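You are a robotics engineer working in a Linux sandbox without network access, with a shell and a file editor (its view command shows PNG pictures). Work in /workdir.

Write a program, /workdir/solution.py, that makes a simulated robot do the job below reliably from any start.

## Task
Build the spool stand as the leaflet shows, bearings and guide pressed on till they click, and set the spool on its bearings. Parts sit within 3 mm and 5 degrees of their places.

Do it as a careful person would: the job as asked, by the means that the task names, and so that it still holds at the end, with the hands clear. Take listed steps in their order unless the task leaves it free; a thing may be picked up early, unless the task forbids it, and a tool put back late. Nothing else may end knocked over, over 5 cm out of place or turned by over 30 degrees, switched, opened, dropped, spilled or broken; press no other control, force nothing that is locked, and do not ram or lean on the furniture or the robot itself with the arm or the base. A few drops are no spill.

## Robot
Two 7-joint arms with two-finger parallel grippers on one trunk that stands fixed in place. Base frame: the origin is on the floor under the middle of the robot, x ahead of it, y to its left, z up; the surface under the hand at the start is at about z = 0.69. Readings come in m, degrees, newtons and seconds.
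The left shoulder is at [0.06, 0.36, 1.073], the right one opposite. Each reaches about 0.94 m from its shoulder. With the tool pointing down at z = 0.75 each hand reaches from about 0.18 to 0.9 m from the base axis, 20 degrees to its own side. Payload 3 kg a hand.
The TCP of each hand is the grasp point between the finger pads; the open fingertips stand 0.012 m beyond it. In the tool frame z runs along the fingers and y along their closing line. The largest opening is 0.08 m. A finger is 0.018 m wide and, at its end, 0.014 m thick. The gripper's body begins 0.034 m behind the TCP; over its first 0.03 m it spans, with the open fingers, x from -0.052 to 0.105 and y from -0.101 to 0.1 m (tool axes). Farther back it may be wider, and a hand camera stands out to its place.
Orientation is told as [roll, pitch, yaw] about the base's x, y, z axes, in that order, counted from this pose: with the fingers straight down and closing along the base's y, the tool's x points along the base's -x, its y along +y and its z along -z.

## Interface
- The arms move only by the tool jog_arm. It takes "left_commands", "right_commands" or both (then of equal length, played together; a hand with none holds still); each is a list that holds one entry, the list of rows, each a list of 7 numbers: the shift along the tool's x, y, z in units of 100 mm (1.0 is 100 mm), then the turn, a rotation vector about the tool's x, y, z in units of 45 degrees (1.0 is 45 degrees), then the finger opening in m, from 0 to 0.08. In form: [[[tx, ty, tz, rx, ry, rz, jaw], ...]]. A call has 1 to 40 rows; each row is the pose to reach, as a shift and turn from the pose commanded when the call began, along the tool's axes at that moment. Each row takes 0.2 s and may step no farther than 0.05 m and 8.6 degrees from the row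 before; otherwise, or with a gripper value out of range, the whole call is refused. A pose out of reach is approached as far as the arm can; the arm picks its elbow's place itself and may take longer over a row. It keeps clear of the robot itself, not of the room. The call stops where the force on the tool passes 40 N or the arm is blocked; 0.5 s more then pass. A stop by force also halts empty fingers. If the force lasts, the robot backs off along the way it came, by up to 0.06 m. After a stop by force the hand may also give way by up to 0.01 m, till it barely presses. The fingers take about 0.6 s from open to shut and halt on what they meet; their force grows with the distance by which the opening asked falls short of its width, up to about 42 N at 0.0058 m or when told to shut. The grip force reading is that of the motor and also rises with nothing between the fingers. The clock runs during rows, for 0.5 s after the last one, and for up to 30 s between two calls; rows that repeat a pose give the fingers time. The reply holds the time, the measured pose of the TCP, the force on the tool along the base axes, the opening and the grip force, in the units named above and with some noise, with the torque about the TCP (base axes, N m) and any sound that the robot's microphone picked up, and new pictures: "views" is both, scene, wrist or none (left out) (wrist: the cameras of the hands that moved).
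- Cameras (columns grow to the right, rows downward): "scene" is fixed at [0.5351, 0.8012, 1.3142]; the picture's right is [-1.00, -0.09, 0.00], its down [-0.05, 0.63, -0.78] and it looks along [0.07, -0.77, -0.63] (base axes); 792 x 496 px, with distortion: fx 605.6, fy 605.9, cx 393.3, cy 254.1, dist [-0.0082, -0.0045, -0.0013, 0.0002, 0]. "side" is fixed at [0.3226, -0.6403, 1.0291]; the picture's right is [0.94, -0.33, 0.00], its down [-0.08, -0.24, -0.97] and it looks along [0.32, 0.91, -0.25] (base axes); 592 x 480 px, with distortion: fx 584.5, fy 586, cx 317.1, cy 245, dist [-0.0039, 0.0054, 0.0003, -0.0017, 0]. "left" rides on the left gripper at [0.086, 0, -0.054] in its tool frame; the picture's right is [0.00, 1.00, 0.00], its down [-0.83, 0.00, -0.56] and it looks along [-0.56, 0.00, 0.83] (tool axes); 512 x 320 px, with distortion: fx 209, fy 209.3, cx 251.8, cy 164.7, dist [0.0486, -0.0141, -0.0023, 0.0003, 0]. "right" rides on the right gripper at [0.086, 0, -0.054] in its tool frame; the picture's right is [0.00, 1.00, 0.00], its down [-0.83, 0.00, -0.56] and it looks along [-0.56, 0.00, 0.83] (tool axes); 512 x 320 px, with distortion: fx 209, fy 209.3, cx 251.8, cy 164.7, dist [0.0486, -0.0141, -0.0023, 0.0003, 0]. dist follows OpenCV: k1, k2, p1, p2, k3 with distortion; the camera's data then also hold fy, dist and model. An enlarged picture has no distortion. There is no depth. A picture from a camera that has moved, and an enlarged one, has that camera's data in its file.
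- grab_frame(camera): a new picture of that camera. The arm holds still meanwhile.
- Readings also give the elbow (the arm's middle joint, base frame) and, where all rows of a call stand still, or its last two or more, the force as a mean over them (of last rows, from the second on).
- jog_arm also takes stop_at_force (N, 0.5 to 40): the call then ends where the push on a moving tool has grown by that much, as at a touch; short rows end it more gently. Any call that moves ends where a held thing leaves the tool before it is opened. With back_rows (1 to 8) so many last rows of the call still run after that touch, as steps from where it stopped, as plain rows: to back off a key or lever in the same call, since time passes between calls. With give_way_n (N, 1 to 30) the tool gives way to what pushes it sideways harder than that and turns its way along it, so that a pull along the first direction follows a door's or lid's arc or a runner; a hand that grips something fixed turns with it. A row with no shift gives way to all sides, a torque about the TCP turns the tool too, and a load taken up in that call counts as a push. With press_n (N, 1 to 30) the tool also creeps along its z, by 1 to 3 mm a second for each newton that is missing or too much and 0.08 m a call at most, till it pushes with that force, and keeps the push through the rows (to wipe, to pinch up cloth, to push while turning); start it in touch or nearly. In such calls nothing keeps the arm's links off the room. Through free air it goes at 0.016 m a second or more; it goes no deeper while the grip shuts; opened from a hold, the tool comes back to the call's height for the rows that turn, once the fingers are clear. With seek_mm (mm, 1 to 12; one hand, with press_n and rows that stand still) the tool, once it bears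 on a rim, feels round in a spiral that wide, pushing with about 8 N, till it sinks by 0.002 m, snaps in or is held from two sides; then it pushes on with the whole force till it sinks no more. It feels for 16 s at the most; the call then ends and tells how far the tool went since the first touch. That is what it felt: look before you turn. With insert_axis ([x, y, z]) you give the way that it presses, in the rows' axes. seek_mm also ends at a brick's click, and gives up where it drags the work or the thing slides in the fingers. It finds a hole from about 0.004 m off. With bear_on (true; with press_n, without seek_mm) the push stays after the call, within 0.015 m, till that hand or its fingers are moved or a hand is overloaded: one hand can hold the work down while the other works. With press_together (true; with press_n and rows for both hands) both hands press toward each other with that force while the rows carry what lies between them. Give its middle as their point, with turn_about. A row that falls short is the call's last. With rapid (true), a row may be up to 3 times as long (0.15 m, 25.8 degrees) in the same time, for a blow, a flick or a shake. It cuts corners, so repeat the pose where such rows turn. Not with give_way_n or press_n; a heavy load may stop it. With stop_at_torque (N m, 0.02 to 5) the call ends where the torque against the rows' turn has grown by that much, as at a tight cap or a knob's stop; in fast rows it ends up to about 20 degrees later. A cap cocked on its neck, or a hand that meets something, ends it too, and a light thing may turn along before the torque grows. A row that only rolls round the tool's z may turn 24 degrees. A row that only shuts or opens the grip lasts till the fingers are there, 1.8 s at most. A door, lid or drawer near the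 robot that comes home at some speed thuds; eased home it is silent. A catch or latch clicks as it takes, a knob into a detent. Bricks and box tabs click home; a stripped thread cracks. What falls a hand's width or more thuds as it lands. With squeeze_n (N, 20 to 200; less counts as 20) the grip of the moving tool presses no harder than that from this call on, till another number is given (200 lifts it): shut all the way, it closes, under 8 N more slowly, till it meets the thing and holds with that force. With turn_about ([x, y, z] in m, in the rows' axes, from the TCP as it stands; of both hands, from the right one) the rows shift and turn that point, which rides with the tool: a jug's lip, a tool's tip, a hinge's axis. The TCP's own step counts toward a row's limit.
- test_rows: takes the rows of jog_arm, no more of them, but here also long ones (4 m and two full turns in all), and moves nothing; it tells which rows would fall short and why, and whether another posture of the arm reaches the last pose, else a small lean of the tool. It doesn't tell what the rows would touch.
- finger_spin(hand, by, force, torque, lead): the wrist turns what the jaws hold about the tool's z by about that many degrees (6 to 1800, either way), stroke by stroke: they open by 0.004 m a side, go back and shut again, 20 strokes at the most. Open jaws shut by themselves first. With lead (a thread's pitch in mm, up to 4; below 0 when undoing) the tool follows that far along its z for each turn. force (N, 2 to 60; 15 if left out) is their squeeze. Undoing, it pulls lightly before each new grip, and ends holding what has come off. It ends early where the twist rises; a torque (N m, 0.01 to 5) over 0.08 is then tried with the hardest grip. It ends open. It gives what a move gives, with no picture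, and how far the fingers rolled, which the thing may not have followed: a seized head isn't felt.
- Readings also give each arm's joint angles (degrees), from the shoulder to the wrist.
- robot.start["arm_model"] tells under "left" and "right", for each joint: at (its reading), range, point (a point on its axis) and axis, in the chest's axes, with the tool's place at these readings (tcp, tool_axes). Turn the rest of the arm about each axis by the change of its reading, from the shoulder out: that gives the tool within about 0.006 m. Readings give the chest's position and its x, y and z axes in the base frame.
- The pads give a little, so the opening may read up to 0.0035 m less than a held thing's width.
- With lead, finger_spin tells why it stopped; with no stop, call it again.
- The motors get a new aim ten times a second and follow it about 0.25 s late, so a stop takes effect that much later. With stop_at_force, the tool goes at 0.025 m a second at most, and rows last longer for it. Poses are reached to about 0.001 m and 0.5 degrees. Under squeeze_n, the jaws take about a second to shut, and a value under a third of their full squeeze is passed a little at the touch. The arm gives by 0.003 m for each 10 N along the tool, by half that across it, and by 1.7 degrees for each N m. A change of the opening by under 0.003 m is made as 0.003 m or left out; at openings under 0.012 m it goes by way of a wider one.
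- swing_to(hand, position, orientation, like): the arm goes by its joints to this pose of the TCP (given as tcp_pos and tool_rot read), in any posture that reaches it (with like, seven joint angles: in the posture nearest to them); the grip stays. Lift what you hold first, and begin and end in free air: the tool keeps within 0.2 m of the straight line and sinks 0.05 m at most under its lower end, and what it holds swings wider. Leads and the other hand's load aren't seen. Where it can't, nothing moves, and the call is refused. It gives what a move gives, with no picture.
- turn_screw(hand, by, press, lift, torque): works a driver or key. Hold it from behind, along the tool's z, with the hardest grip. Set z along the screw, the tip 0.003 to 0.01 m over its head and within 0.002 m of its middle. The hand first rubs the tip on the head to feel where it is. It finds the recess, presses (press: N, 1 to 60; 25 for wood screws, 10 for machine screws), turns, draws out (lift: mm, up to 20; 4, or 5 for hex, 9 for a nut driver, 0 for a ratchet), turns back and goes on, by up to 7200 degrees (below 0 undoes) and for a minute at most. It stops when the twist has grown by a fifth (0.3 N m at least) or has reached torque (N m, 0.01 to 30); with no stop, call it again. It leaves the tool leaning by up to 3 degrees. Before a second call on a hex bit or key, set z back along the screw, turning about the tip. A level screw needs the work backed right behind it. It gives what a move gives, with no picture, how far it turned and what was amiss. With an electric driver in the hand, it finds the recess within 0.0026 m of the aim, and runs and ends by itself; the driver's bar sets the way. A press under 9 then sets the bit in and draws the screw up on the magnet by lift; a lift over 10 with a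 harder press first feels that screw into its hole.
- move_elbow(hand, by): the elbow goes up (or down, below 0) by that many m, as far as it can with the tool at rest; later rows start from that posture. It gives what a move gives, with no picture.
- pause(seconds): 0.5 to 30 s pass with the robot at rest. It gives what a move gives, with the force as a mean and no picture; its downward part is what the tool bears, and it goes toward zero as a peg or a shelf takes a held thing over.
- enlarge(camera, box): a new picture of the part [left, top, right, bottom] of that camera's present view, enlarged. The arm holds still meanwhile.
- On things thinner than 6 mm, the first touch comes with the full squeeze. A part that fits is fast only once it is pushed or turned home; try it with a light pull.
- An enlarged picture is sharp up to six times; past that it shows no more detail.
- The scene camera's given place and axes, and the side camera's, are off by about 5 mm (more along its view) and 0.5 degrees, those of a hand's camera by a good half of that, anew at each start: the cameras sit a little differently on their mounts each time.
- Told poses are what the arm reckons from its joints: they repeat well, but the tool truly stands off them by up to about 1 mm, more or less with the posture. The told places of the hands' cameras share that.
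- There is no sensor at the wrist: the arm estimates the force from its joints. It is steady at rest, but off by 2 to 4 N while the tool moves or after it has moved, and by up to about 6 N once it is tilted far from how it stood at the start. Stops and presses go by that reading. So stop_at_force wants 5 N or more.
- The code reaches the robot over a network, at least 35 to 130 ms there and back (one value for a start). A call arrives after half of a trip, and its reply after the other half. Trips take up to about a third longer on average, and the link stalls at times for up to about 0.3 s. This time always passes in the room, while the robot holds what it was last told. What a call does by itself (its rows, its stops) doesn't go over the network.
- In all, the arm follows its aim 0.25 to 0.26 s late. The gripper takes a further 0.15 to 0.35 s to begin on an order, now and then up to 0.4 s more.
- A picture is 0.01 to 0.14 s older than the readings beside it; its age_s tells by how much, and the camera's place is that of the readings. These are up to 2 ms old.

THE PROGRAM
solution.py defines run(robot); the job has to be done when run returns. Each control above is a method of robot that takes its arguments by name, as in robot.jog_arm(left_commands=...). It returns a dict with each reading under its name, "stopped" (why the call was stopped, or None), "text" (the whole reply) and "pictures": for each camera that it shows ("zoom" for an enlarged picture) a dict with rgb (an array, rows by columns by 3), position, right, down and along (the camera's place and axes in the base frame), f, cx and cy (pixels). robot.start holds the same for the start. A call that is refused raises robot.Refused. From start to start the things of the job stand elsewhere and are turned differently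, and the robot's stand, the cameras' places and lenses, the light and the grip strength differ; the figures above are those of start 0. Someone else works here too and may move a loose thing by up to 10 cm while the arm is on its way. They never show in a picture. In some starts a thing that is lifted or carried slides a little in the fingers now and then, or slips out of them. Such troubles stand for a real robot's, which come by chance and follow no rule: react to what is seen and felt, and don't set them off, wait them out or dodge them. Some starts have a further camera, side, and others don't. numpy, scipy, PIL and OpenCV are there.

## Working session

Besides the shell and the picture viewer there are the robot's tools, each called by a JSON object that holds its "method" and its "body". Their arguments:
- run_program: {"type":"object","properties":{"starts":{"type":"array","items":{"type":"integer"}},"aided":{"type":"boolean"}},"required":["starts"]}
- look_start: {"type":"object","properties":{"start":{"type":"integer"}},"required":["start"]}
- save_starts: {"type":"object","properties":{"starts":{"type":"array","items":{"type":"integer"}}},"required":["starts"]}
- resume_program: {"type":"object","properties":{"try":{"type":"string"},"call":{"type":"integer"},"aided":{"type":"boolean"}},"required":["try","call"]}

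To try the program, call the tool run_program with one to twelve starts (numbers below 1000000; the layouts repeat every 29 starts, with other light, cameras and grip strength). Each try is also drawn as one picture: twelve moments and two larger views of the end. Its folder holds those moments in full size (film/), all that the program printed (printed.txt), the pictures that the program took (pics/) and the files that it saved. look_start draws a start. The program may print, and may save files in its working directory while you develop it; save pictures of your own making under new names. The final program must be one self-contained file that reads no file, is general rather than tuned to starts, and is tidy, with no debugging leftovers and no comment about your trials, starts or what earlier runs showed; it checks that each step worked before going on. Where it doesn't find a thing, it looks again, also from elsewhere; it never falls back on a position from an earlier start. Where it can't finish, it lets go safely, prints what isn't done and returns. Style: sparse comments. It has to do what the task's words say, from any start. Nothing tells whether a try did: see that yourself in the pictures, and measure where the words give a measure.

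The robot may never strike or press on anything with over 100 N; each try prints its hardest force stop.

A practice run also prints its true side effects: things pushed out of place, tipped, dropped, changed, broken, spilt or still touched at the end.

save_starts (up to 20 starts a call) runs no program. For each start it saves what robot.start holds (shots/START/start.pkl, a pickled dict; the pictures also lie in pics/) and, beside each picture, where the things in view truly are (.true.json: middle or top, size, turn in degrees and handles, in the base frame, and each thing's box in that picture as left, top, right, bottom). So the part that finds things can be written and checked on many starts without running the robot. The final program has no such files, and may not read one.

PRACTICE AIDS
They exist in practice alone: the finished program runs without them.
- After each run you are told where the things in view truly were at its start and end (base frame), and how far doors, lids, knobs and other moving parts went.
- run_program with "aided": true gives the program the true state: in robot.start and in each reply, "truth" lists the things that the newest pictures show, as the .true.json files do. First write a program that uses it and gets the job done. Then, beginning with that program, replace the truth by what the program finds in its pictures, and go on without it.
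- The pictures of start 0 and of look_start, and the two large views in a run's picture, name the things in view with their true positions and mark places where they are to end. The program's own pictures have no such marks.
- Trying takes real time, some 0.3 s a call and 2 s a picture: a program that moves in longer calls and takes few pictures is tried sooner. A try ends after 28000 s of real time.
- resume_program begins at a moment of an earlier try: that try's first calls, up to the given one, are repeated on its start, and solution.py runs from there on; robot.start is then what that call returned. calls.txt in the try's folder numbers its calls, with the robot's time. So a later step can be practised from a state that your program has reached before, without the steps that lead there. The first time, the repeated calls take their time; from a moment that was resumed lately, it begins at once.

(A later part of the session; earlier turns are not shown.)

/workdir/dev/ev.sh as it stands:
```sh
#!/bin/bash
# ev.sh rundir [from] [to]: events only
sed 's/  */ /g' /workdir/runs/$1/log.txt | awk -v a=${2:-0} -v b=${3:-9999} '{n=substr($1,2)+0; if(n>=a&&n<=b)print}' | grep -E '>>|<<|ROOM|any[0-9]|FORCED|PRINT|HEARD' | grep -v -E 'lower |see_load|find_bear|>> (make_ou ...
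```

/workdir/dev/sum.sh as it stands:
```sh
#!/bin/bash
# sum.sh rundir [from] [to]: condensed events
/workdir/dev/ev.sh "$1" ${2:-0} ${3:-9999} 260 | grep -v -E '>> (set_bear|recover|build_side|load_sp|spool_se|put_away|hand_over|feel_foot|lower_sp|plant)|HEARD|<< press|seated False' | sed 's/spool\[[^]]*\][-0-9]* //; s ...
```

```bash
cd /workdir; ls; md5sum dev/final_v1.py solution.py; wc -l src/*.py; dev/sum.sh 072_start133
```

```text
dev
pics
runs
shots
solution.py
src
start0
tools_summary.py
218cd2643a87077d7e1cb0c05895b82a  dev/final_v1.py
f63a8d1bbcf76b46800952343db29915  solution.py
  129 src/a_geom.py
  287 src/b_vision.py
  184 src/c_arm.py
  117 src/d_room.py
  191 src/e_survey.py
  283 src/f_hands.py
   42 src/g_push.py
  704 src/h_job.py
    4 src/z_run.py
 1941 total
[17] ROOM base[758 -30 706]-36 frame[545 197 694]-98 frame[712 208 694]-72 guide[ 596 -203 694]-101 next table[ 504 -296 690]0
[17] >> move_aside frame
[17] >> pick left frame 0.036 
[28] >> move_aside frame
[28] >> pick left frame 0.036 
[54] ROOM base[766 36 706]-37 frame[703 419 694]-90 frame[576 555 694]-77 guide[ 595 -203 694]-98 next table[ 504 -296 690]0
[71] ROOM base[687 182 706]-33 frame[574 551 694]-75 frame[703 418 694]-90 guide[ 595 -203 694]-98 next table[ 504 -296 690]0
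[71] >> check_pins frame
[74] << gaps [None, None]
[74] >> pick left bearing 0.04 
[94] >> pick left bearing 0.04 
[102] PRINT the first frame: the bearing slipped out of the left hand
[116] any70 frame share 1.00 13.7s
[116] << make_out frame [575.83 552.46 693.91] [ -0.47 0.09 -75.18] False tilt 0
[118] any71 frame share 1.00 13.4s
[118] << make_out frame [707.22 419.83 694.43] [ -0.86 -0.18 -90.52] False tilt 1
[148] ROOM base[687 182 706]-33 frame[576 552 694]-75 frame[707 420 694]-91 guide[ 595 -203 694]-98 next table[ 504 -296 690]0
[148] >> check_pins frame
[150] << gaps [-0.3, None]
[155] >> pick left bearing 0.04 
[159] >> pick left bearing 0.04 
[167] FORCED DROP bearing [755.4 335.9 728.1] [ 179.7 -0.1 -108.7]
[167] PRINT the first frame: forced drop of the bearing
[181] any94 frame share 1.00 7.5s
[181] << make_out frame [575.72 552.72 693.86] [ -0.41 0.06 -75.22] False tilt 0
[183] any95 frame share 1.00 8.0s
[183] << make_out frame [709.64 419.81 694.43] [ -1.01 -0.09 -90.54] False tilt 1
[213] ROOM base[687 182 706]-33 frame[576 553 694]-75 frame[710 420 694]-91 guide[ 595 -203 694]-98 next table[ 504 -296 690]0 bearing[780 274 697]0
[213] >> check_pins frame
[215] << gaps [-0.24, None]
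[220] >> pick left bearing 0.04 
[240] >> check_pins frame
[245] << gaps [-0.33, -0.44]
[245] >> pick left frame 0.036 
[264] >> pass_frame_back
[277] FORCED DROP frame [679.3 221.1 755.2] [179.9 0.4 146.7]
[277] PRINT the first frame: forced drop of the frame
[294] any124 frame share 1.00 11.9s
[294] << make_out frame [575.34 552.88 693.92] [ -0.5 -0.17 -75.34] False tilt 1
[296] any125 frame share 0.97 6.9s
[296] << gaps [None, None]
[296] << make_out frame [684.33 205.1 715.58] [170.24 0.61 -45.38] True tilt 170
[329] ROOM base[687 182 706]-33 frame[575 553 694]-75 frame[684 205 716]-45/tilt170 guide[ 595 -203 694]-98 next table[ 500 -296 690]0
[329] >> move_aside frame
[329] >> pick left frame 0.036 
[337] PRINT the first frame: the frame slipped out of the left hand
[351] any144 frame share 1.00 6.9s
[351] << make_out frame [575.75 552.6 693.56] [ -0.31 0.08 -75.19] False tilt 0
[353] any145 frame share 0.95 7.4s
[353] << gaps [None, None]
[353] << make_out frame [754.84 392.64 697.69] [169.32 -0.24 -21.81] True tilt 169
[383] ROOM base[687 182 706]-33 frame[576 553 694]-75 frame[755 393 698]-22/tilt169 guide[ 595 -204 694]-98 next table[ 500 -296 690]0
[383] >> move_aside frame
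[383] >> pick left frame 0.036 
[397] any149 frame share 0.92 9.9s
[397] << gaps [None, None]
[397] << make_out frame [742.67 454.51 698.02] [169.26 -0.13 -7.39] True tilt 169
[397] >> pick left frame 0.036 
[415] >> pass_frame_back
[422] PRINT the first frame: the right arm fell short
[427] >> pass_frame_back
[434] PRINT the first frame: the right arm fell short
[439] >> pass_frame_back
[446] PRINT the first frame: the right arm fell short
[451] >> pass_frame_back
[458] PRINT the first frame: the right arm fell short
[463] >> pass_frame_back
[470] PRINT the first frame: the right arm fell short
[475] >> pass_frame_back
[482] PRINT the first frame: the right arm fell short
```

```bash
cd /workdir; cat src/h_job.py
```

```text
# ---------------------------------------------------------------- finding the things and getting them ready

OVERVIEW = {"left": np.array([0.52, 0.24, 1.06]), "right": np.array([0.52, -0.12, 1.06])}
OTHER_VIEWS = ((0, 0, 0), (0, 0.08, 0), (0.05, 0.03, -0.02), (-0.03, 0.16, 0.02))
FRAME_MEETING, SPOOL_MEETING = hold((0.70, 0.24, 0.84), 260, -45), flat(0.66, 0.08, 0.9, 90)
SPOTS = grid(0.25, 0.5, 0, step=0.01) + (0.65, 0.3, TABLE)


def frame_grasps(s):
    """The three holds that stand a lying frame up: by its waist's edges, by one end, and by its faces from above."""
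    return (facing(-s * X, -UP, (0, 0.010, 0.0095)), facing(-s * Y, -s * X, (s * 0.05, 0.004, 0)),
            facing(-s * X, -Y, (-s * 0.016, 0.0205, 0)))


def edge_grasps(x, y, yaws=(0, 180), leans=(0, 20, -20, 40)):
    """Grasps across a frame's plate, which may slope a little between the fingers."""
    return [shift(x, y, 0) @ turn("x", slope) @ hold((0, 0, 0), yaw, lean) @ shift(0, 0, -0.0095 - abs(slope) * 0.00012)
            for slope in (0, 17, -17) for yaw in yaws for lean in leans]


def spool_grasp(lean):
    return turn("y", lean / 2) @ hold((0, 0, 0.047), 0, lean / 2)


def bearing_grasps(pegged):
    grasps = round_grasps(-0.0035 * UP, 0.008 if pegged else 0.0098)
    return grasps if pegged else grasps + [grasp @ shift(x, 0, 0) for x in (-0.0035, 0.0035) for grasp in grasps[:72]]


def rescue_grasps(kind):
    """Sets of grasps for a part that lies anyhow, each with its opening and a cost."""
    if kind == "bearing":
        return [(bearing_grasps(pegged=False), 0.04, 0)]
    if kind == "guide":
        ways = [((0.0095, 0, EYE), 48, 0), ((0.0075, 0, EYE), 90, 70), ((0, 0, EYE), 0, 70),
                ((0.0075, 0, 0.038), 90, 80), ((0.0105, 0, 0.012), 120, 80)]
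        ways = [(yaw, *way) for yaw in (0, 90) for way in ways] + [(90, (0.016, 0, EYE), 90, 110)]
        return [([turn("z", a) @ hold(point, 180, -lean) @ flip for a in (yaw, yaw + 180) for flip in (np.eye(4), FLIP)],
                 0.036 if point[2] == EYE else 0.026, cost) for yaw, point, lean, cost in ways]
    faces = [flat(x, y, 0, yaw) @ facing(X, -Y, (0, 0.003, 0)) @ flip for x, y in ((0, 0.01), (-0.048, 0.012), (0.048, 0.012))
             for yaw in range(0, 360, 30) for flip in (np.eye(4), FLIP)]
    waist, lobes = edge_grasps(0, 0.01), edge_grasps(-PIN_X, 0.025) + edge_grasps(PIN_X, 0.025)
    pins = [g for pin in PINS for g in round_grasps(pin + UP * 0.0095, 0.0085)]
    return [(waist + [OVER @ g for g in waist], 0.036, 0), (lobes + [OVER @ g for g in lobes], 0.066, 10), (pins, 0.036, 5),
            (faces, 0.04, 10)]


def bearing_gaps(picture, at):
    """For each pin of a frame at this pose, how far its bearing stands off its seat; None where there is none."""
    seats = [at @ shift(*pin + UP * BEARING_TOP) for pin in PINS]
    spans, slack = (0.001, 0.001, 0.005), (0.0003, 0.0003, 0.002, 0, 0, 0)
    fits = [fit_bearing(picture, seat @ shift(0, 0, 0.003), spans, slack) for seat in seats]
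    return [(inv(seat) @ at)[2, 3] if share > AGREEMENT["bearing"] else None for seat, (at, share) in zip(seats, fits)]


class Bench(Hands):
    def __init__(self, robot):
        super().__init__(robot)
        self.built, self.passed, self.views = {}, None, itertools.cycle(OTHER_VIEWS)
        self.fitted = self.troubled = self.spool_taken = False

    @property
    def base(self):
        return self.room.one("base")

    @property
    def seat(self):
        return self.base.level @ shift(SLOT_X, 0, SPOOL_HEIGHT)

    def calibrate(self):
        for arm in self.arms:
            self.travel(arm, hold(OVERVIEW[arm.name] + (0.04, 0, -0.02), 0, 15))
            arm.calibrate()

    def overview(self):
        offset, pictures = next(self.views), []
        for arm in self.arms:
            self.travel(arm, hold(OVERVIEW[arm.name] + offset, 0), OPEN)
        for arm in self.arms:
            pictures.append(self.photo(arm))
            white = white_point(pictures[-1])
            pictures[-1].rgb, arm.white = (pictures[-1].rgb / white).astype(np.float32), arm.white * white
        return Survey(pictures)

    def look_round(self, closely=False):
        """Finds all things afresh; closely, also such as have fallen."""
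        room, survey = self.room, self.overview()
        away = [part.kind for part in (*self.built.values(), self.left.load) if part]
        if room.top is None or survey.top.volume > room.top.volume:
            room.top = survey.top
        heights = (0.07, CRADLED, 0.088, BASE_HEIGHT + SPOOL_HEIGHT) if self.spool_taken else (CRADLED,)
        spools = [] if "spool" in away else survey.spool(heights, room.all("spool"))
        loaded = "guide" in self.built and any(apart(spool.at, self.seat)[0] < 0.05 for spool in spools)
        cradles = room.all("cradle") or [Thing("cradle", raised(spool.level, -CRADLED)) for spool in spools]
        for spool in spools:
            spool.askew = self.spool_taken
        things = [survey.hide(thing) for thing in spools + cradles] + (survey.leaflet() or room.all("leaflet"))
        if not spools and "spool" not in away:
            things += (survey.toppled_spool() if self.spool_taken else []) or room.all("spool", "toppled spool")
        bases = room.all("base") if loaded else survey.base() or room.all("base")
        for base in bases:
            base.parts = self.built.values()
            if not loaded:
                self.orient(base)
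            for part in base.parts:
                survey.hide(Thing(part.kind, base.at @ part.at))
        things += bases + survey.frames(2 - away.count("frame"))
        boards = survey.board() or room.all("board")
        if "guide" not in away:
            things += survey.guide(bearing_of(boards[0].at[:3, 0]) if boards else -90)
        for board in boards:
            pegs = [board.at @ shift(x, 0, ON_PEG) for x in PEGS]
            things += [Thing("bearing", at) for at in pegs if room.distance(at[:3, 3], things) > 0.02] + [board]
        room.things = things + [Thing("next table", shift(*room.top.min_bound, TABLE))]
        for guide in room.all("guide"):
            try:
                self.see(min(self.arms, key=lambda arm: apart(arm.aim, guide.at)[0]), guide)
                guide.askew |= room.distance(guide.place, boards) > 0.015
            except Missing:
                guide.askew = True
        self.make_way(self.left)
        for thing in sorted(room.all("frame", "guide"), key=lambda thing: thing.askew):
            if not self.left.load and (thing.askew or closely and thing.kind == "frame"):
                self.make_out(thing)
        if closely and room.all("frame"):
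            self.find_bearings()

    def orient(self, base):
        """Tells the base's two ends apart; once parts hide its holes, by how it stood before."""
        picture = self.photo(self.right if self.left.load else self.left, BASE.points(base.at), 0.015)
        ends = [base.level, base.level @ FLIP]
        if self.built:
            ends = [min(ends, key=lambda at: apart(at, self.base.at)[1])]
        fits = [fit(picture, BASE, at, (0.005, 0.005, 0, 0, 0, 3), 0.008) for at in ends]
        base.at = max(fits, key=lambda f: f[1])[0]

    def find_bearings(self):
        """Adds the bearings that lie about, from steep, enlarged pictures of the whole table."""
        room, arm, offset = self.room, self.left, next(self.views) * np.array([1, 0.4, 0])
        for y, x in itertools.product((0.76, 0.52, 0.28, 0.04, -0.2), (0.54, 0.68, 0.82)):
            spots = grid(0.075, 0.125, 0, step=MM) + (x, y, TABLE + 0.012)
            spots = spots[inset(room.top, spots) > 0]
            if len(spots) < 100:
                continue
            way = (x, y, 1.0) + offset - arm.shoulder
            way[:2] *= min(1, 0.66 / np.linalg.norm(way[:2]))
            self.travel(arm, hold(arm.shoulder + way, 0), OPEN)
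            picture = self.photo(arm, spots[::50], 0.012)
            for thing in room.all("leaflet"):
                picture.hide(thing.cloud)
            for part in self.built.values():
                picture.hide(put(self.base.at, part.cloud))
            for frame, pin in itertools.product(room.all("frame"), PINS):
                picture.hide(put(frame.at, drum(0.007, 0.011, 0.019) + pin))
            spots = spots[picture.shows(picture.project(spots), 10)]
            score = contrast(picture, BEARING, np.eye(4), spots) if len(spots) else np.zeros(1)
            while score.max() > 0.5:
                spot = spots[score.argmax()]
                score[np.linalg.norm(spots - spot, axis=1) < 0.012] = 0
                self.add_bearing(picture, picture.project(spot))

    def add_bearing(self, picture, pixel):
        room = self.room
        for kinds, height in ((["base"], BASE_HEIGHT), (["frame"], PLATE), (["board"], BOARD_HEIGHT), ([], 0)):
            place = picture.on_level(pixel, TABLE + height + BEARING_HEIGHT)
            if room.distance(place, room.all(*kinds)) < 0.006:
                break
        near = {bearing: np.linalg.norm((bearing.place - place)[:2]) for bearing in room.all("bearing")}
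        if min(near.values(), default=1) > 0.012:
            room.things = [thing for thing in room.things if near.get(thing, 1) > 0.021] + [Thing("bearing", shift(*place))]

    def make_out(self, thing):
        """Examines a part, and tells whether it is askew. A frame that hides its bearings lies on them."""
        picture = self.examine(thing)
        if thing.kind == "guide":
            thing.askew = tilt_of(thing.at) > 6
            if self.room.distance(thing.place, self.room.all("base", "board", "frame")) > 0.015:
                thing.height = TABLE
            return
        if put(inv(thing.at), picture.camera[:3, 3])[2] < 0:
            thing.at = thing.at @ OVER
        thing.height = TABLE + PLATE / 2
        thing.askew = tilt_of(thing.at) > 4 or thing.place[2] > thing.height + 0.004
        if thing.askew and self.fitted and bearing_gaps(picture, thing.at) == [None, None]:
            thing.at = thing.at @ OVER

    def shortfall(self, spots, edge, reach, *keep_off):
        """By how much spots lack the room from the table's edge, the nearness and the distances from things."""
        lacks = [edge - inset(self.room.top, spots), np.linalg.norm((spots - self.left.shoulder)[:, :2], axis=1) - reach]
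        lacks += [far - self.room.distance(spots, things) for far, things in keep_off]
        return np.linalg.norm(np.clip(lacks, 0, None), axis=0)

    def workplaces(self):
        spots = SPOTS[SPOTS[:, 1] < 0.33]
        tall, low = self.room.all("spool", "leaflet", "guide"), self.room.all("board")
        lack = self.shortfall(spots, 0.11, 0.68, (0.19, tall), (0.14, low))
        return spots[lack < lack.min() + 0.003]

    def base_way(self):
        """Where the base will be on its way to the nearest place to work on it."""
        base, goals = self.base, self.workplaces()
        way = min((goals - base.place) * (1, 1, 0), key=np.linalg.norm) * (not self.built)
        return [Thing("base", shift(*way * t) @ base.at) for t in np.linspace(0, 1, 6)]

    def put_spool_away(self, arm):
        """Stands the spool on the nearest free spot; the right hand takes it back to the cradle."""
        if arm is self.right:
            cradle = self.room.one("cradle")
            places = [cradle.at @ flat(0, 0, CRADLED, yaw) @ turn("y", roll) for yaw in (0, 180) for roll in range(0, 360, 10)]
            return self.set_down(arm, places, [cradle])
        now = arm.pose @ arm.load.at
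        lack = self.shortfall(SPOTS, 0.09, 0.68, (0.2, self.room.things))
        spot = SPOTS[(lack + 0.01 * np.linalg.norm(SPOTS - now[:3, 3], axis=1)).argmin()]
        level = facing(unit(np.cross(now[:3, 1] * (1, 1, 0), UP)), UP, spot + UP * 0.07)
        self.set_down(arm, [level @ turn("y", roll) for roll in range(0, 360, 10)])

    def stand_spool(self, arm):
        """Stands a spool that is held by its wall on its rim, and draws the finger out of its hub."""
        spots, grasp = SPOTS[(np.round(SPOTS[:, :2] / 0.01) % 4 == 0).all(1)], inv(arm.load.at)
        lack = self.shortfall(spots, 0.11, 0.9, (0.11, self.room.things)) + 0.1 * np.linalg.norm(spots - arm.aim[:3, 3], axis=1)
        for spot in spots[np.argsort(lack)[:150]]:
            places = [flat(*spot + UP * 0.07, yaw) for yaw in range(0, 360, 30)]
            tools = [at @ turn("z", 90) @ turn("y", -90) @ turn("z", -bearing_of(grasp[:3, 3])) @ grasp for at in places]
            costs = sum(self.costs(arm, [raised(tool, 0.008) @ shift(0, 0, -back) for tool in tools], OPEN) for back in (0, 0.07))
            if costs.min() < 240:
                break
        else:
            raise NoRoom("there is no room to stand the spool up")
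        k = costs.argmin()
        self.travel(arm, raised(tools[k], 0.02))
        self.lower(arm, raised(tools[k], -0.012), 6, 0.0015)
        self.room.things.append(Thing("spool", places[k], askew=True))
        arm.grip(0.07)
        arm.move(arm.aim @ shift(0, 0, -0.07), step=0.01)

    def awkwardness(self, kind, at):
        """How hard it would be for the left hand to stand a part up that lies so."""
        if kind == "frame" and tilt_of(at) < 1:
            return max(0, 25 - self.left.solve([at @ frame_grasps(s)[0] for s in (-1, 1)])[2].min())
        if kind == "guide" and tilt_of(at) > 45:
            grasps = [grasp for grasps, _, cost in rescue_grasps(kind) if cost == 0 for grasp in grasps]
            return self.costs(self.left, at @ np.array(grasps), 0.036).min()
        return 0

    def put_away(self, arm):
        """Sets what the hand holds on a free spot, as near its proper way up as it can."""
        load = arm.load
        if load.kind == "spool":
            return self.put_spool_away(arm)
        if load.kind == "toppled spool":
            return self.stand_spool(arm)
        room = 0.07 if load.kind == "bearing" or arm is self.right else 0.13
        too_far = np.linalg.norm((SPOTS - arm.shoulder)[:, :2], axis=1) - (0.69 if arm is self.left else 0.73)
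        lack = self.shortfall(SPOTS, 0.095, 0.68, (1.45 * room, self.base_way()), (room, self.room.things))
        lack += 3 * too_far.clip(0) + (inset(self.room.top, SPOTS) < 0.06)
        spot = SPOTS[(lack + 0.01 * np.linalg.norm(SPOTS - self.base.place, axis=1)).argmin()]
        slopes = [turn(axis, angle * sign) for angle in (35, 50) for axis in "xy" for sign in (1, -1)]
        for stance in [np.eye(4), *(slopes if load.kind == "frame" else ()), pose((arm.pose @ load.at)[:3, :3])]:
            cloud = put(stance, CLOUDS[load.kind])
            resting = shift(*-cloud.mean(0)[:2], -cloud[:, 2].min()) @ stance
            places = np.array([flat(*spot, yaw) @ resting for yaw in range(0, 360, 15)])
            hard = np.array([self.awkwardness(load.kind, at) for at in places])
            for choice in (places[hard <= hard.min() + 3], places):
                with contextlib.suppress(NoRoom):
                    return self.set_down(arm, choice)
< truncated lines 268-421 >
...aside(bearing)
        raise Trouble("no loose bearing is to be had")

    def set_bearing(self, frame, pin):
        """After a miss it tries further along the camera's view, where the picture tells least."""
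        arm = self.left

        def tool(yaw, height, along=0):
            at = frame.level @ flat(*pin + UP * (PIN_TOP + BEARING_HEIGHT + height), yaw) @ inv(arm.load.at)
            return shift(*heading(bearing_of(at[:3, 0])) * along) @ at

        yaw = 30 * self.best(arm, [tool(yaw, 0) for yaw in range(0, 360, 30)], 0.034, [frame])
        self.travel(arm, tool(yaw, 0.012))
        for along in (0, 0.0012, -0.0012, 0.0024, -0.0024):
            self.see_load(arm)
            self.see(arm, frame)
            arm.move(tool(yaw, 0.002, along), step=0.003)
            if self.lower(arm, tool(yaw, -0.005, along), 8, MM) < 0.0025:
                return self.let_go(arm, 0.034, 0.015)
            arm.move(tool(yaw, 0.012), step=0.004)
        raise Trouble("the bearing does not go onto its pin")

    def check_pins(self, frame):
        """The gaps of a frame's bearings. A bearing that lies cocked on a pin is noted as a loose one."""
        arm, tools = self.left, [raised(frame.level @ frame_grasps(s)[0], 0.05) for s in (-1, 1)]
        self.travel(arm, tools[self.best(arm, tools, OPEN)], OPEN)
        picture = self.see(arm, frame)
        gaps = bearing_gaps(picture, frame.at)
        frame.points = frame_cloud([gap is not None for gap in gaps])
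        for pin in (put(frame.level, pin + UP * 0.016) for pin, gap in zip(PINS, gaps) if gap is None and self.troubled):
            at, share = any_bearing(picture, pin, 0.012)
            if share > AGREEMENT["bearing"]:
                twins = [bearing for bearing in self.room.all("bearing") if apart(bearing.at, at)[0] < 0.018]
                self.room.things = [thing for thing in self.room.things if thing not in twins]
                self.room.things.append(Thing("bearing", at, askew=True))
        return gaps

    def fit_bearings(self, frame):
        """Each bearing is pressed at least once: one that has merely dropped onto its pin looks seated."""
        for again in range(4):
            gaps = self.check_pins(frame)
            if again and all(gap is not None and gap < 0.0012 for gap in gaps):
                return
            for pin, gap in zip(PINS, gaps):
                if gap is None:
                    self.fetch_bearing()
                    frame.points = np.concatenate([frame.points, CLOUDS["bearing"] + pin + UP * BEARING_TOP])
                    self.set_bearing(frame, pin)
                if not again or gap is None or gap >= 0.0012:
                    self.press(put(frame.level, pin + UP * BEARING_TOP), range(0, 360, 30), 0.012, 34, frame)
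        raise Trouble("the bearings do not go home")

    def insert_cost(self, hole, corner, pitch, grasp):
        tools = [self.base.level @ hole @ at @ grasp for at in (np.eye(4), leaning(corner, 12, pitch))]
        return self.costs(self.left, tools, 0.03, [self.base]).clip(0, 500).sum()

    def insert(self, hole, foot, corner, pitch, moves):
        """Corner first: it dips into the hole till it touches; then the moves draw it against the walls and stand it up.

        A move gives mm beyond the hole's corner, mm below the touch, roll and pitch. Where they jam, the moves are
        repeated higher up. Returns how deep the part then goes."""
        arm, sign = self.left, np.sign(corner)

        def tool(dx, dy, depth, roll=0, tip=0):
            at = shift(*np.array([sign[0] * dx, sign[1] * dy, -depth]) * MM) @ leaning(corner, roll, tip)
            return self.base.level @ hole @ at @ inv(arm.load.at @ foot)

        arm.move(tool(-2.5, -2.5, -12, 12, pitch), step=0.004)
        touch = 4 - self.lower(arm, tool(-2.5, -2.5, 4, 12, pitch), 6, MM) / MM
        way = [np.linspace(a, b, 5)[1:] for a, b in zip([(-2.5, -2.5, 0, 12, pitch), *moves], moves)]
        for level in (touch, touch - 2):
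            if not arm.feel(*(tool(*move + (0, 0, level, 0, 0)) for move in np.concatenate(way)), step=MM, stop_at_force=25):
                break
        return 0.008 - self.lower(arm, tool(moves[-1][0] - 0.5, moves[-1][1] - 0.5, 8), 8, MM)

    def fetch_frame(self, hole):
        """Fits a frame's bearings, lifts it and passes it to the right hand."""
        left, right = self.arms
        if not self.room.all("frame"):
            raise Trouble("no loose frame is in sight")
        frame = min(self.room.all("frame"), key=lambda frame: (not frame.askew, frame.place[1]))
        if not frame.askew:
            self.fit_bearings(frame)
        self.fitted = True
        s = min((-1, 1), key=lambda s: self.insert_cost(hole, frame_corner(s), 5, inv(FRAME_FOOT) @ frame_grasps(s)[2]))
        waist, end = frame_grasps(s)[:2] if tilt_of(frame.level) < 90 else (OVER @ g for g in frame_grasps(-s)[:2])
        self.pick(left, frame, self.waist_grasps(frame, s), 0.036, (0.015, 0.025))
        self.travel(left, FRAME_MEETING @ inv(waist) @ inv(left.load.at))
        self.see_load(left)
        self.hand_over(left, right, end, 0.03, (0.004, 0.011), 0.036)
        self.passed = right.load

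    def pass_frame_back(self):
        """The right hand turns the frame for the left one to take upright. Half-way, the left camera sees its face."""
        left, right = self.arms
        faces = frame_grasps(np.sign(inv(right.load.at)[0, 3]))[2]
        left.move(FRAME_MEETING @ shift(0, 0, -0.09))
        right.move(FRAME_MEETING @ inv(faces) @ turn("x", -36) @ inv(right.load.at))
        self.see_load(right, left)
        right.move(FRAME_MEETING @ inv(faces) @ inv(right.load.at))
        self.hand_over(right, left, faces, 0.03, (0.004, 0.011), 0.03)
        self.make_way(left)

    def stand_frame(self, hole):
        arm = self.left
        if not (arm.load or self.right.load):
            self.clear_frames()
            self.place_base()
            self.fetch_frame(hole)
        if not arm.load:
            self.pass_frame_back()
        for _ in range(3):
            self.travel(arm, self.base.level @ raised(hole, 0.016) @ inv(arm.load.at @ FRAME_FOOT))
            self.see_load(arm)
            self.see(arm, self.base)
            if self.insert(hole, FRAME_FOOT, frame_corner(-np.sign(arm.load.at[0, 0])), 5, INTO_SLOT) > 0.0045:
                arm.feel(raised(arm.aim, 0.003), step=0.003)
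                return self.let_go(arm, 0.022, 0.045)
        raise Trouble("the frame does not go into its slot")

    def build_side(self, side):
        """A press on the frame's waist tells whether it is in its slot; one that stands proud is set in anew."""
        arm, hole = self.left, flat(SLOT_X, side * SLOT_Y, 0, 90 - 90 * side)
        seat = raised(hole, -SLOT_DEPTH) @ inv(FRAME_FOOT)
        for frame in self.room.all("frame"):
            off = inv(self.base.level @ seat) @ frame.at
            if off[1, 1] > 0.9 and np.linalg.norm(off[:3, 3]) < 0.018:
                self.room.things.remove(frame)
                self.built[side] = Thing("frame", seat)
        for _ in range(3):
            if side not in self.built:
                self.stand_frame(hole)
                self.built[side] = Thing("frame", seat)
            self.see(arm, self.base)
            yaw = bearing_of(self.base.at[:3, 0])
            proud = self.press(put(self.base.level @ seat, 0.02 * Y), (yaw, yaw + 180), 0, 15, self.base)
            if abs(proud) < 0.002:
                self.fitted = False
                return
            del self.built[side]
            if proud < 0:
                break
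            self.room.things.append(Thing("frame", self.base.level @ raised(seat, proud), askew=True))
            self.pick(arm, self.room.things[-1], [shift(0, MM, 0) @ frame_grasps(s)[2] for s in (-1, 1)], 0.024, (0.004, 0.011))
        raise Trouble("the frame does not sit in its slot")

    def feel_foot(self, beside):
        """The camera sees the held guide edge-on; a touch on the base tells how far along that view its foot is."""
        arm = self.left
        self.travel(arm, self.base.level @ raised(beside, 0.016) @ inv(arm.load.at))
        self.see_load(arm)
        self.see(arm, self.base)
        tool = self.base.level @ beside @ inv(arm.load.at)
        longer = self.lower(arm, raised(tool, -0.012), 6, MM) - 0.012
        view = arm.load.place - arm.mount[:3, 3]
        arm.load.at = shift(*view * longer / -(tool[2, :3] @ view)) @ arm.load.at
        arm.feel(raised(arm.aim, 0.006), step=0.004)

    def stand_guide(self):
        arm = self.left
        if not arm.load:
            guide = self.room.one("guide")
            grasps = [hold((0, 0, 0.062), yaw, lean) for yaw in (90, -90) for lean in range(0, 41, 5)]
            for _ in range(6):
                if guide.askew or np.isinf(self.grasp_cost(arm, guide, grasps, 0.034)):
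                    guide = self.move_aside(guide)
            self.pick(arm, guide, grasps, 0.034, (0.006, 0.013))
        holes = [flat(SOCKET_X, 0, 0, yaw) for yaw in (0, 180)]
        corners = np.array(list(itertools.product((-0.005, 0.005), (-0.005, 0.005), [0])))
        hole, corner = min(itertools.product(holes, corners), key=lambda way: self.insert_cost(*way, 12, inv(arm.load.at)))
        near_side = np.sign(put(inv(self.base.level @ hole), arm.shoulder)[1])
        for _ in range(4):
            self.feel_foot(hole @ shift(0, -0.016 * near_side, 0))
            depth = self.insert(hole, np.eye(4), corner, 12, INTO_SOCKET)
            if depth > 0.0025:
                self.built["guide"] = Thing("guide", shift(SOCKET_X, 0, -SOCKET_DEPTH))
                self.push_down(raised(arm.aim, depth - SOCKET_DEPTH), 34)
                return self.let_go(arm, 0.03, 0.04)
        raise Trouble("the guide does not go into its socket")

    def plant_guide(self):
        arm = self.left
        if "guide" not in self.built:
            arm.sounds = ""
            self.stand_guide()
        if "snap" not in arm.sounds:
            top = put(self.base.level, (SOCKET_X, 0, EYE + 0.011 - SOCKET_DEPTH))
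            if abs(self.press(top, range(0, 360, 30), 0, 38, self.base)) > 0.002:
                del self.built["guide"]
                raise Trouble("the guide does not click home")

    def raise_spool(self, spool):
        """Takes a toppled spool by the wall between its hub and its rim."""
        grasps = [turn("z", a) @ hold((0, 0.048, 0.006), yaw) for a in range(0, 360, 20) for yaw in (0, 180)]
        arm = min(self.arms, key=lambda arm: max(15, self.grasp_cost(arm, spool, grasps, 0.07)))
        self.look_down(arm, spool.place, 0.21)
        self.see(arm, spool, 0.07)
        self.pick(arm, spool, grasps, 0.07, (0.034, 0.047))
        self.stand_spool(arm)
        self.make_way(self.left)

    def spool_seated(self):
        arm, spool, seat = self.left, self.room.one("spool"), self.seat
        if apart(spool.at, seat)[0] > 0.05:
            return False
        views = [raised(seat @ spool_grasp(lean) @ flip, 0.06) for lean in (0, 20, -20) for flip in (np.eye(4), FLIP)]
        self.travel(arm, min(views, key=lambda view: self.costs(arm, [view], OPEN)[0] + apart(view, arm.aim)[1]), OPEN)
        self.see(arm, spool)
        off = inv(seat) @ spool.at
        return (abs(off[:3, 3]) < (0.012, 0.008, 0.006)).all() and abs(off[1, 1]) > np.cos(np.radians(5))

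    def lower_spool(self):
        """One flange first, which pushes its frame upright, as the frames can lean inward."""
        arm = self.left
        seats = [flat(SLOT_X, 0, SPOOL_HEIGHT, yaw) @ turn("y", roll) for yaw in (0, 180) for roll in range(-180, 180, 10)]
        seat = seats[self.best(arm, [self.base.level @ at @ inv(arm.load.at) for at in seats], OPEN, [self.base])]

        def tool(side, out, up, roll=0):
            pivot = np.array([SLOT_X, side * 0.023, 0.025])
            tilt = shift(*pivot + (0, side * out * MM, up * MM)) @ turn("x", -side * roll) @ shift(*-pivot)
            return self.base.level @ tilt @ seat @ inv(arm.load.at)

        views = [tool(side, 130, 20) @ shift(0.04, 0, 0) for side in (1, -1)]
        views.sort(key=lambda view: self.costs(arm, [view], arm.width)[0] + 100 * apart(view, arm.aim)[0])
        for side in (1, -1, 1):
            self.travel(arm, views[0])
            self.see_load(arm)
            if np.linalg.norm(arm.load.place) > 0.063:
                raise Trouble("the spool has slid out to the fingertips")
            self.see(arm, self.base)
            self.travel(arm, tool(side, -4, 30, 12))
            arm.feel(tool(side, -4, 7.5, 12), tool(side, 3.5, 7.5, 12), tool(side, 3.5, 7.5), tool(side, 0.5, 5), step=0.0015)
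            if self.lower(arm, tool(side, 0.3, -7), 7, MM) < 0.0145:
                self.room.things.append(Thing("spool", arm.pose @ arm.load.at, askew=True))
                return self.let_go(arm, OPEN, 0.05)
            arm.feel(tool(side, 0, 40), step=0.005)
        raise Trouble("the spool does not go between the frames")

    def load_spool(self):
        for spool in self.room.all("toppled spool"):
            self.raise_spool(spool)
        if not self.left.load:
            if self.spool_seated():
                return
            self.fetch_spool()
        self.lower_spool()
        if not self.spool_seated():
            raise Trouble("the spool does not rest on its bearings")

    def attempt(self, name, step):
        trouble = None
        for _ in range(TRIES):
            try:
                if trouble:
                    load = self.left.load
                    self.recover(isinstance(trouble, Missing) and load and load.kind != "bearing")
                step()
                return True
            except self.mishaps as why:
                trouble = why
                print(f"{name}: {why}")
        return False

    def withdraw(self):
        for arm in self.arms:
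            with contextlib.suppress(*self.mishaps):
                self.back_off(arm)
            with contextlib.suppress(*self.mishaps):
                if arm.load:
                    self.put_away(arm)
            with contextlib.suppress(*self.mishaps):
                if arm.load:
                    self.lower(arm, raised(arm.aim, TABLE - put(arm.pose, arm.load.cloud)[:, 2].min() - 0.01), 6)
                    self.let_go(arm, min(OPEN, arm.width + 0.016))
                self.travel(arm, REST[arm.name])

    def work(self):
        steps = [("finding the parts", lambda: (self.calibrate(), self.look_round())),
                 ("the first frame", lambda: self.build_side(1)), ("the second frame", lambda: self.build_side(-1)),
                 ("the guide", self.plant_guide), ("the spool", self.load_spool)]
        while steps and self.attempt(*steps[0]):
            del steps[0]
        self.withdraw()
        print("Not done: " + ", ".join(name for name, _ in steps) if steps else "The stand is built and carries the spool.")
```

```bash
cd /workdir; cp dev/final_v1.py solution.py; sed -n 265,425p src/h_job.py
```

```text
            for choice in (places[hard <= hard.min() + 3], places):
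                with contextlib.suppress(NoRoom):
                    return self.set_down(arm, choice)
        self.set_down(arm, [raised(at, 0.02) for at in places])

    def nudge(self, thing):
        """Pushes a thing that no grasp reaches toward the open. Tells whether it found a way."""
        room, cloud, others = self.room, thing.cloud, [other for other in self.room.things if other is not thing]
        middle = np.r_[cloud.mean(0)[:2], max(TABLE, cloud[:, 2].min() - MM) + 0.015]

        def lack(way):
            return sum((self.shortfall(cloud + way * far, 0.06, 0.72, (0.12, others)) ** 4).mean() for far in (0.015, 0.03, 0.05))

        edge = min(0.025, inset(room.top, cloud).min())
        ways = [way for way in map(heading, range(0, 360, 15)) if inset(room.top, cloud + way * 0.05).min() >= edge]
        for way, arm in itertools.product(sorted((way for way in ways if lack(way) < lack(0 * way)), key=lack), self.arms):
            back = ((cloud - middle) @ way)[abs((cloud - middle) @ np.cross(UP, way)) < 0.015].min()
            tools = [hold(middle + way * (back - 0.02), yaw, lean) for yaw in range(0, 360, 30) for lean in (0, 15, -15)]
            costs = self.costs(arm, tools, 0, least=MM)
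            costs += sum(self.costs(arm, [shift(*way * far) @ tool for tool in tools], 0, [thing]) for far in (0.03, 0.06))
            if np.isfinite(costs.min()):
                self.make_way(arm)
                self.travel(arm, raised(tools[costs.argmin()], 0.04), 0)
                self.lower(arm, tools[costs.argmin()], 6)
                arm.feel(shift(*way * 0.06) @ arm.aim, step=0.005, stop_at_force=10)
                arm.feel(raised(arm.aim, 0.04), step=0.01)
                thing.at = shift(*way * 0.05) @ thing.at
                return True
        return False

    def move_aside(self, thing):
        """Puts a part on a free spot, by any grasp of either hand. Else it pushes the part, or clears the spool away."""
        ways = [(self.grasp_cost(arm, thing, grasps, jaw) + cost + 200 * (arm is self.right), arm, grasps, jaw)
                for arm in self.arms for grasps, jaw, cost in rescue_grasps(thing.kind)]
        _, arm, grasps, jaw = min(ways, key=lambda way: way[0])
        try:
            self.pick(arm, thing, grasps, jaw, (0.004, jaw - 0.008))
        except NoRoom:
            moved = thing
            if not self.nudge(thing):
                if self.room.distance(thing.cloud, self.room.all("spool")).min() > 0.12:
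                    raise NoRoom(f"there is no getting at the {thing.kind}") from None
                self.fetch_spool()
                self.put_away(self.left)
        else:
            self.put_away(arm)
            moved = self.room.things[-1]
        self.make_way(self.left)
        if thing.kind != "bearing" and (moved is thing or thing.askew or moved.askew):
            self.make_out(moved)
        return moved

    def fetch_spool(self):
        """Ends with the spool in the left hand."""
        left, right = self.arms
        spool, widths, self.spool_taken = self.room.one("spool"), (0.04, 0.05), True
        grasps = [spool_grasp(lean) @ flip for lean in range(-50, 51, 5) for flip in (np.eye(4), FLIP)]
        grasps += [flip @ turn("y", roll) @ spool_grasp(30) for roll in (30, 40, 50) for flip in (np.eye(4), FLIP)]
        if self.grasp_cost(left, spool, grasps, OPEN) < max(self.grasp_cost(right, spool, grasps, OPEN), 60):
            return self.pick(left, spool, grasps, OPEN, widths)
        self.pick(right, spool, grasps, OPEN, widths)
        self.travel(right, SPOOL_MEETING @ turn("y", -50) @ spool_grasp(0))
        self.see_load(right)
        at = right.pose @ right.load.at
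        wanted = pose(SPOOL_MEETING[:3, :3], at[:3, 3]) @ turn("y", 50) @ spool_grasp(0) @ FLIP
        self.hand_over(right, left, inv(at) @ wanted, OPEN, widths, OPEN)
        self.make_way(left)

    def waist_grasps(self, frame, s):
        if tilt_of(frame.level) < 90:
            return [frame_grasps(s)[0]]
        return [OVER @ g for g in edge_grasps(0, 0.01, [90 + 90 * s], [0])]

    def clear_frames(self):
        """Moves the frames aside that are in the base's way or hard to get at."""
        for frame in sorted(self.room.all("frame"), key=lambda frame: (-frame.place[2] * frame.askew, -frame.place[1])):
            for _ in range(2):
                cost = max(self.grasp_cost(self.left, frame, self.waist_grasps(frame, s), 0.036) for s in (-1, 1))
                propped = frame.askew and tilt_of(frame.at) < 150
                if propped or cost > 12 or self.room.distance(frame.cloud, self.base_way()).min() < 0.06:
                    frame = self.move_aside(frame)
                if not propped:
                    break

    def place_base(self):
        arm = self.left
        for _ in range(6):
            base, goals = self.base, self.workplaces()
            if self.built or np.linalg.norm((goals - base.place)[:, :2], axis=1).min() < 0.025:
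                return
            hook, way = plan_tow(self.room, arm, goals)
            self.travel(arm, raised(base.level @ hook, 0.025), OPEN)
            self.see(arm, base)
            arm.move(raised(base.level @ hook, 0.004), step=0.008)
            if self.lower(arm, raised(base.level @ hook, -0.007), 6, MM) > 0.006:
                raise Trouble("the finger missed the base's slot")
            arm.feel(shift(*way) @ arm.aim, step=0.005, stop_at_force=18)
            arm.feel(raised(arm.aim, 0.03), step=0.01)
            self.look_round(self.fitted)
        raise Trouble("the base does not come within reach")

    def back_off(self, arm):
        if arm.load:
            arm.feel(raised(arm.aim, 0.02), step=0.005)
        elif arm.aim[2, 3] < 0.95:
            arm.grip(min(OPEN, arm.width + 0.012))
            arm.feel(arm.aim @ shift(0, 0, -0.06), step=0.015)
        arm.lift_elbow()

    def recover(self, keep_load):
        self.troubled = True
        for arm in self.arms:
            self.back_off(arm)
        if self.right.load:
            if self.right.load is self.passed:
                return
            self.make_way(self.right)
            self.put_away(self.right)
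        self.make_way(self.left)
        if self.left.load and not keep_load:
            self.put_away(self.left)
        self.look_round(closely=not self.left.load)


# ---------------------------------------------------------------- the job

FRAME_FOOT = facing(X, Y, (0, 0, 0))
INTO_SLOT = ((-2.5, 1, 1.4, 12, 5), (-2.5, 1, 2.4, 6, 5), (-2.5, 1, 3.4, 0, 5), (-2.5, -2, 3.8, 0, 5), (-2.5, 0.5, 4, 0, 5),
             (2.4, 0.5, 4, 0, 4), (2.4, 0.5, 5, 0, 0))
INTO_SOCKET = ((1.6, 1.6, 1.4, 12, 12), (1.6, 1.6, 2.4, 6, 6), (1.6, 1.6, 3.4, 0, 4), (1.6, 1.6, 4.9, 0, 0))
TRIES = 14


def leaning(corner, roll, pitch):
    """A part's pose, in the axes of its hole, when it leans on a corner of its foot."""
    return shift(*corner) @ turn("x", -np.sign(corner[1]) * roll) @ turn("y", np.sign(corner[0]) * pitch) @ shift(*-corner)


def frame_corner(s):
    return np.array([-s * 0.06, PLATE / 2, 0])


class Job(Bench):
    def fetch_bearing(self):
        """Takes the nearest bearing; first those that are not on a peg."""
        def pegged(bearing):
            return abs(bearing.height - PEG_LEVEL) < 1e-6

        for bearing in sorted(self.room.all("bearing"), key=lambda b: (not b.askew, pegged(b), -b.place[1])):
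            try:
                return self.pick(self.left, bearing, bearing_grasps(pegged(bearing)), 0.04, (0.017, 0.024))
            except NoRoom:
                continue
            except Missing:
                self.room.things.remove(bearing)
        for bearing in itertools.filterfalse(pegged, self.room.all("bearing")):
            self.move_aside(bearing)
        raise Trouble("no loose bearing is to be had")

    def set_bearing(self, frame, pin):
        """After a miss it tries further along the camera's view, where the picture tells least."""
```

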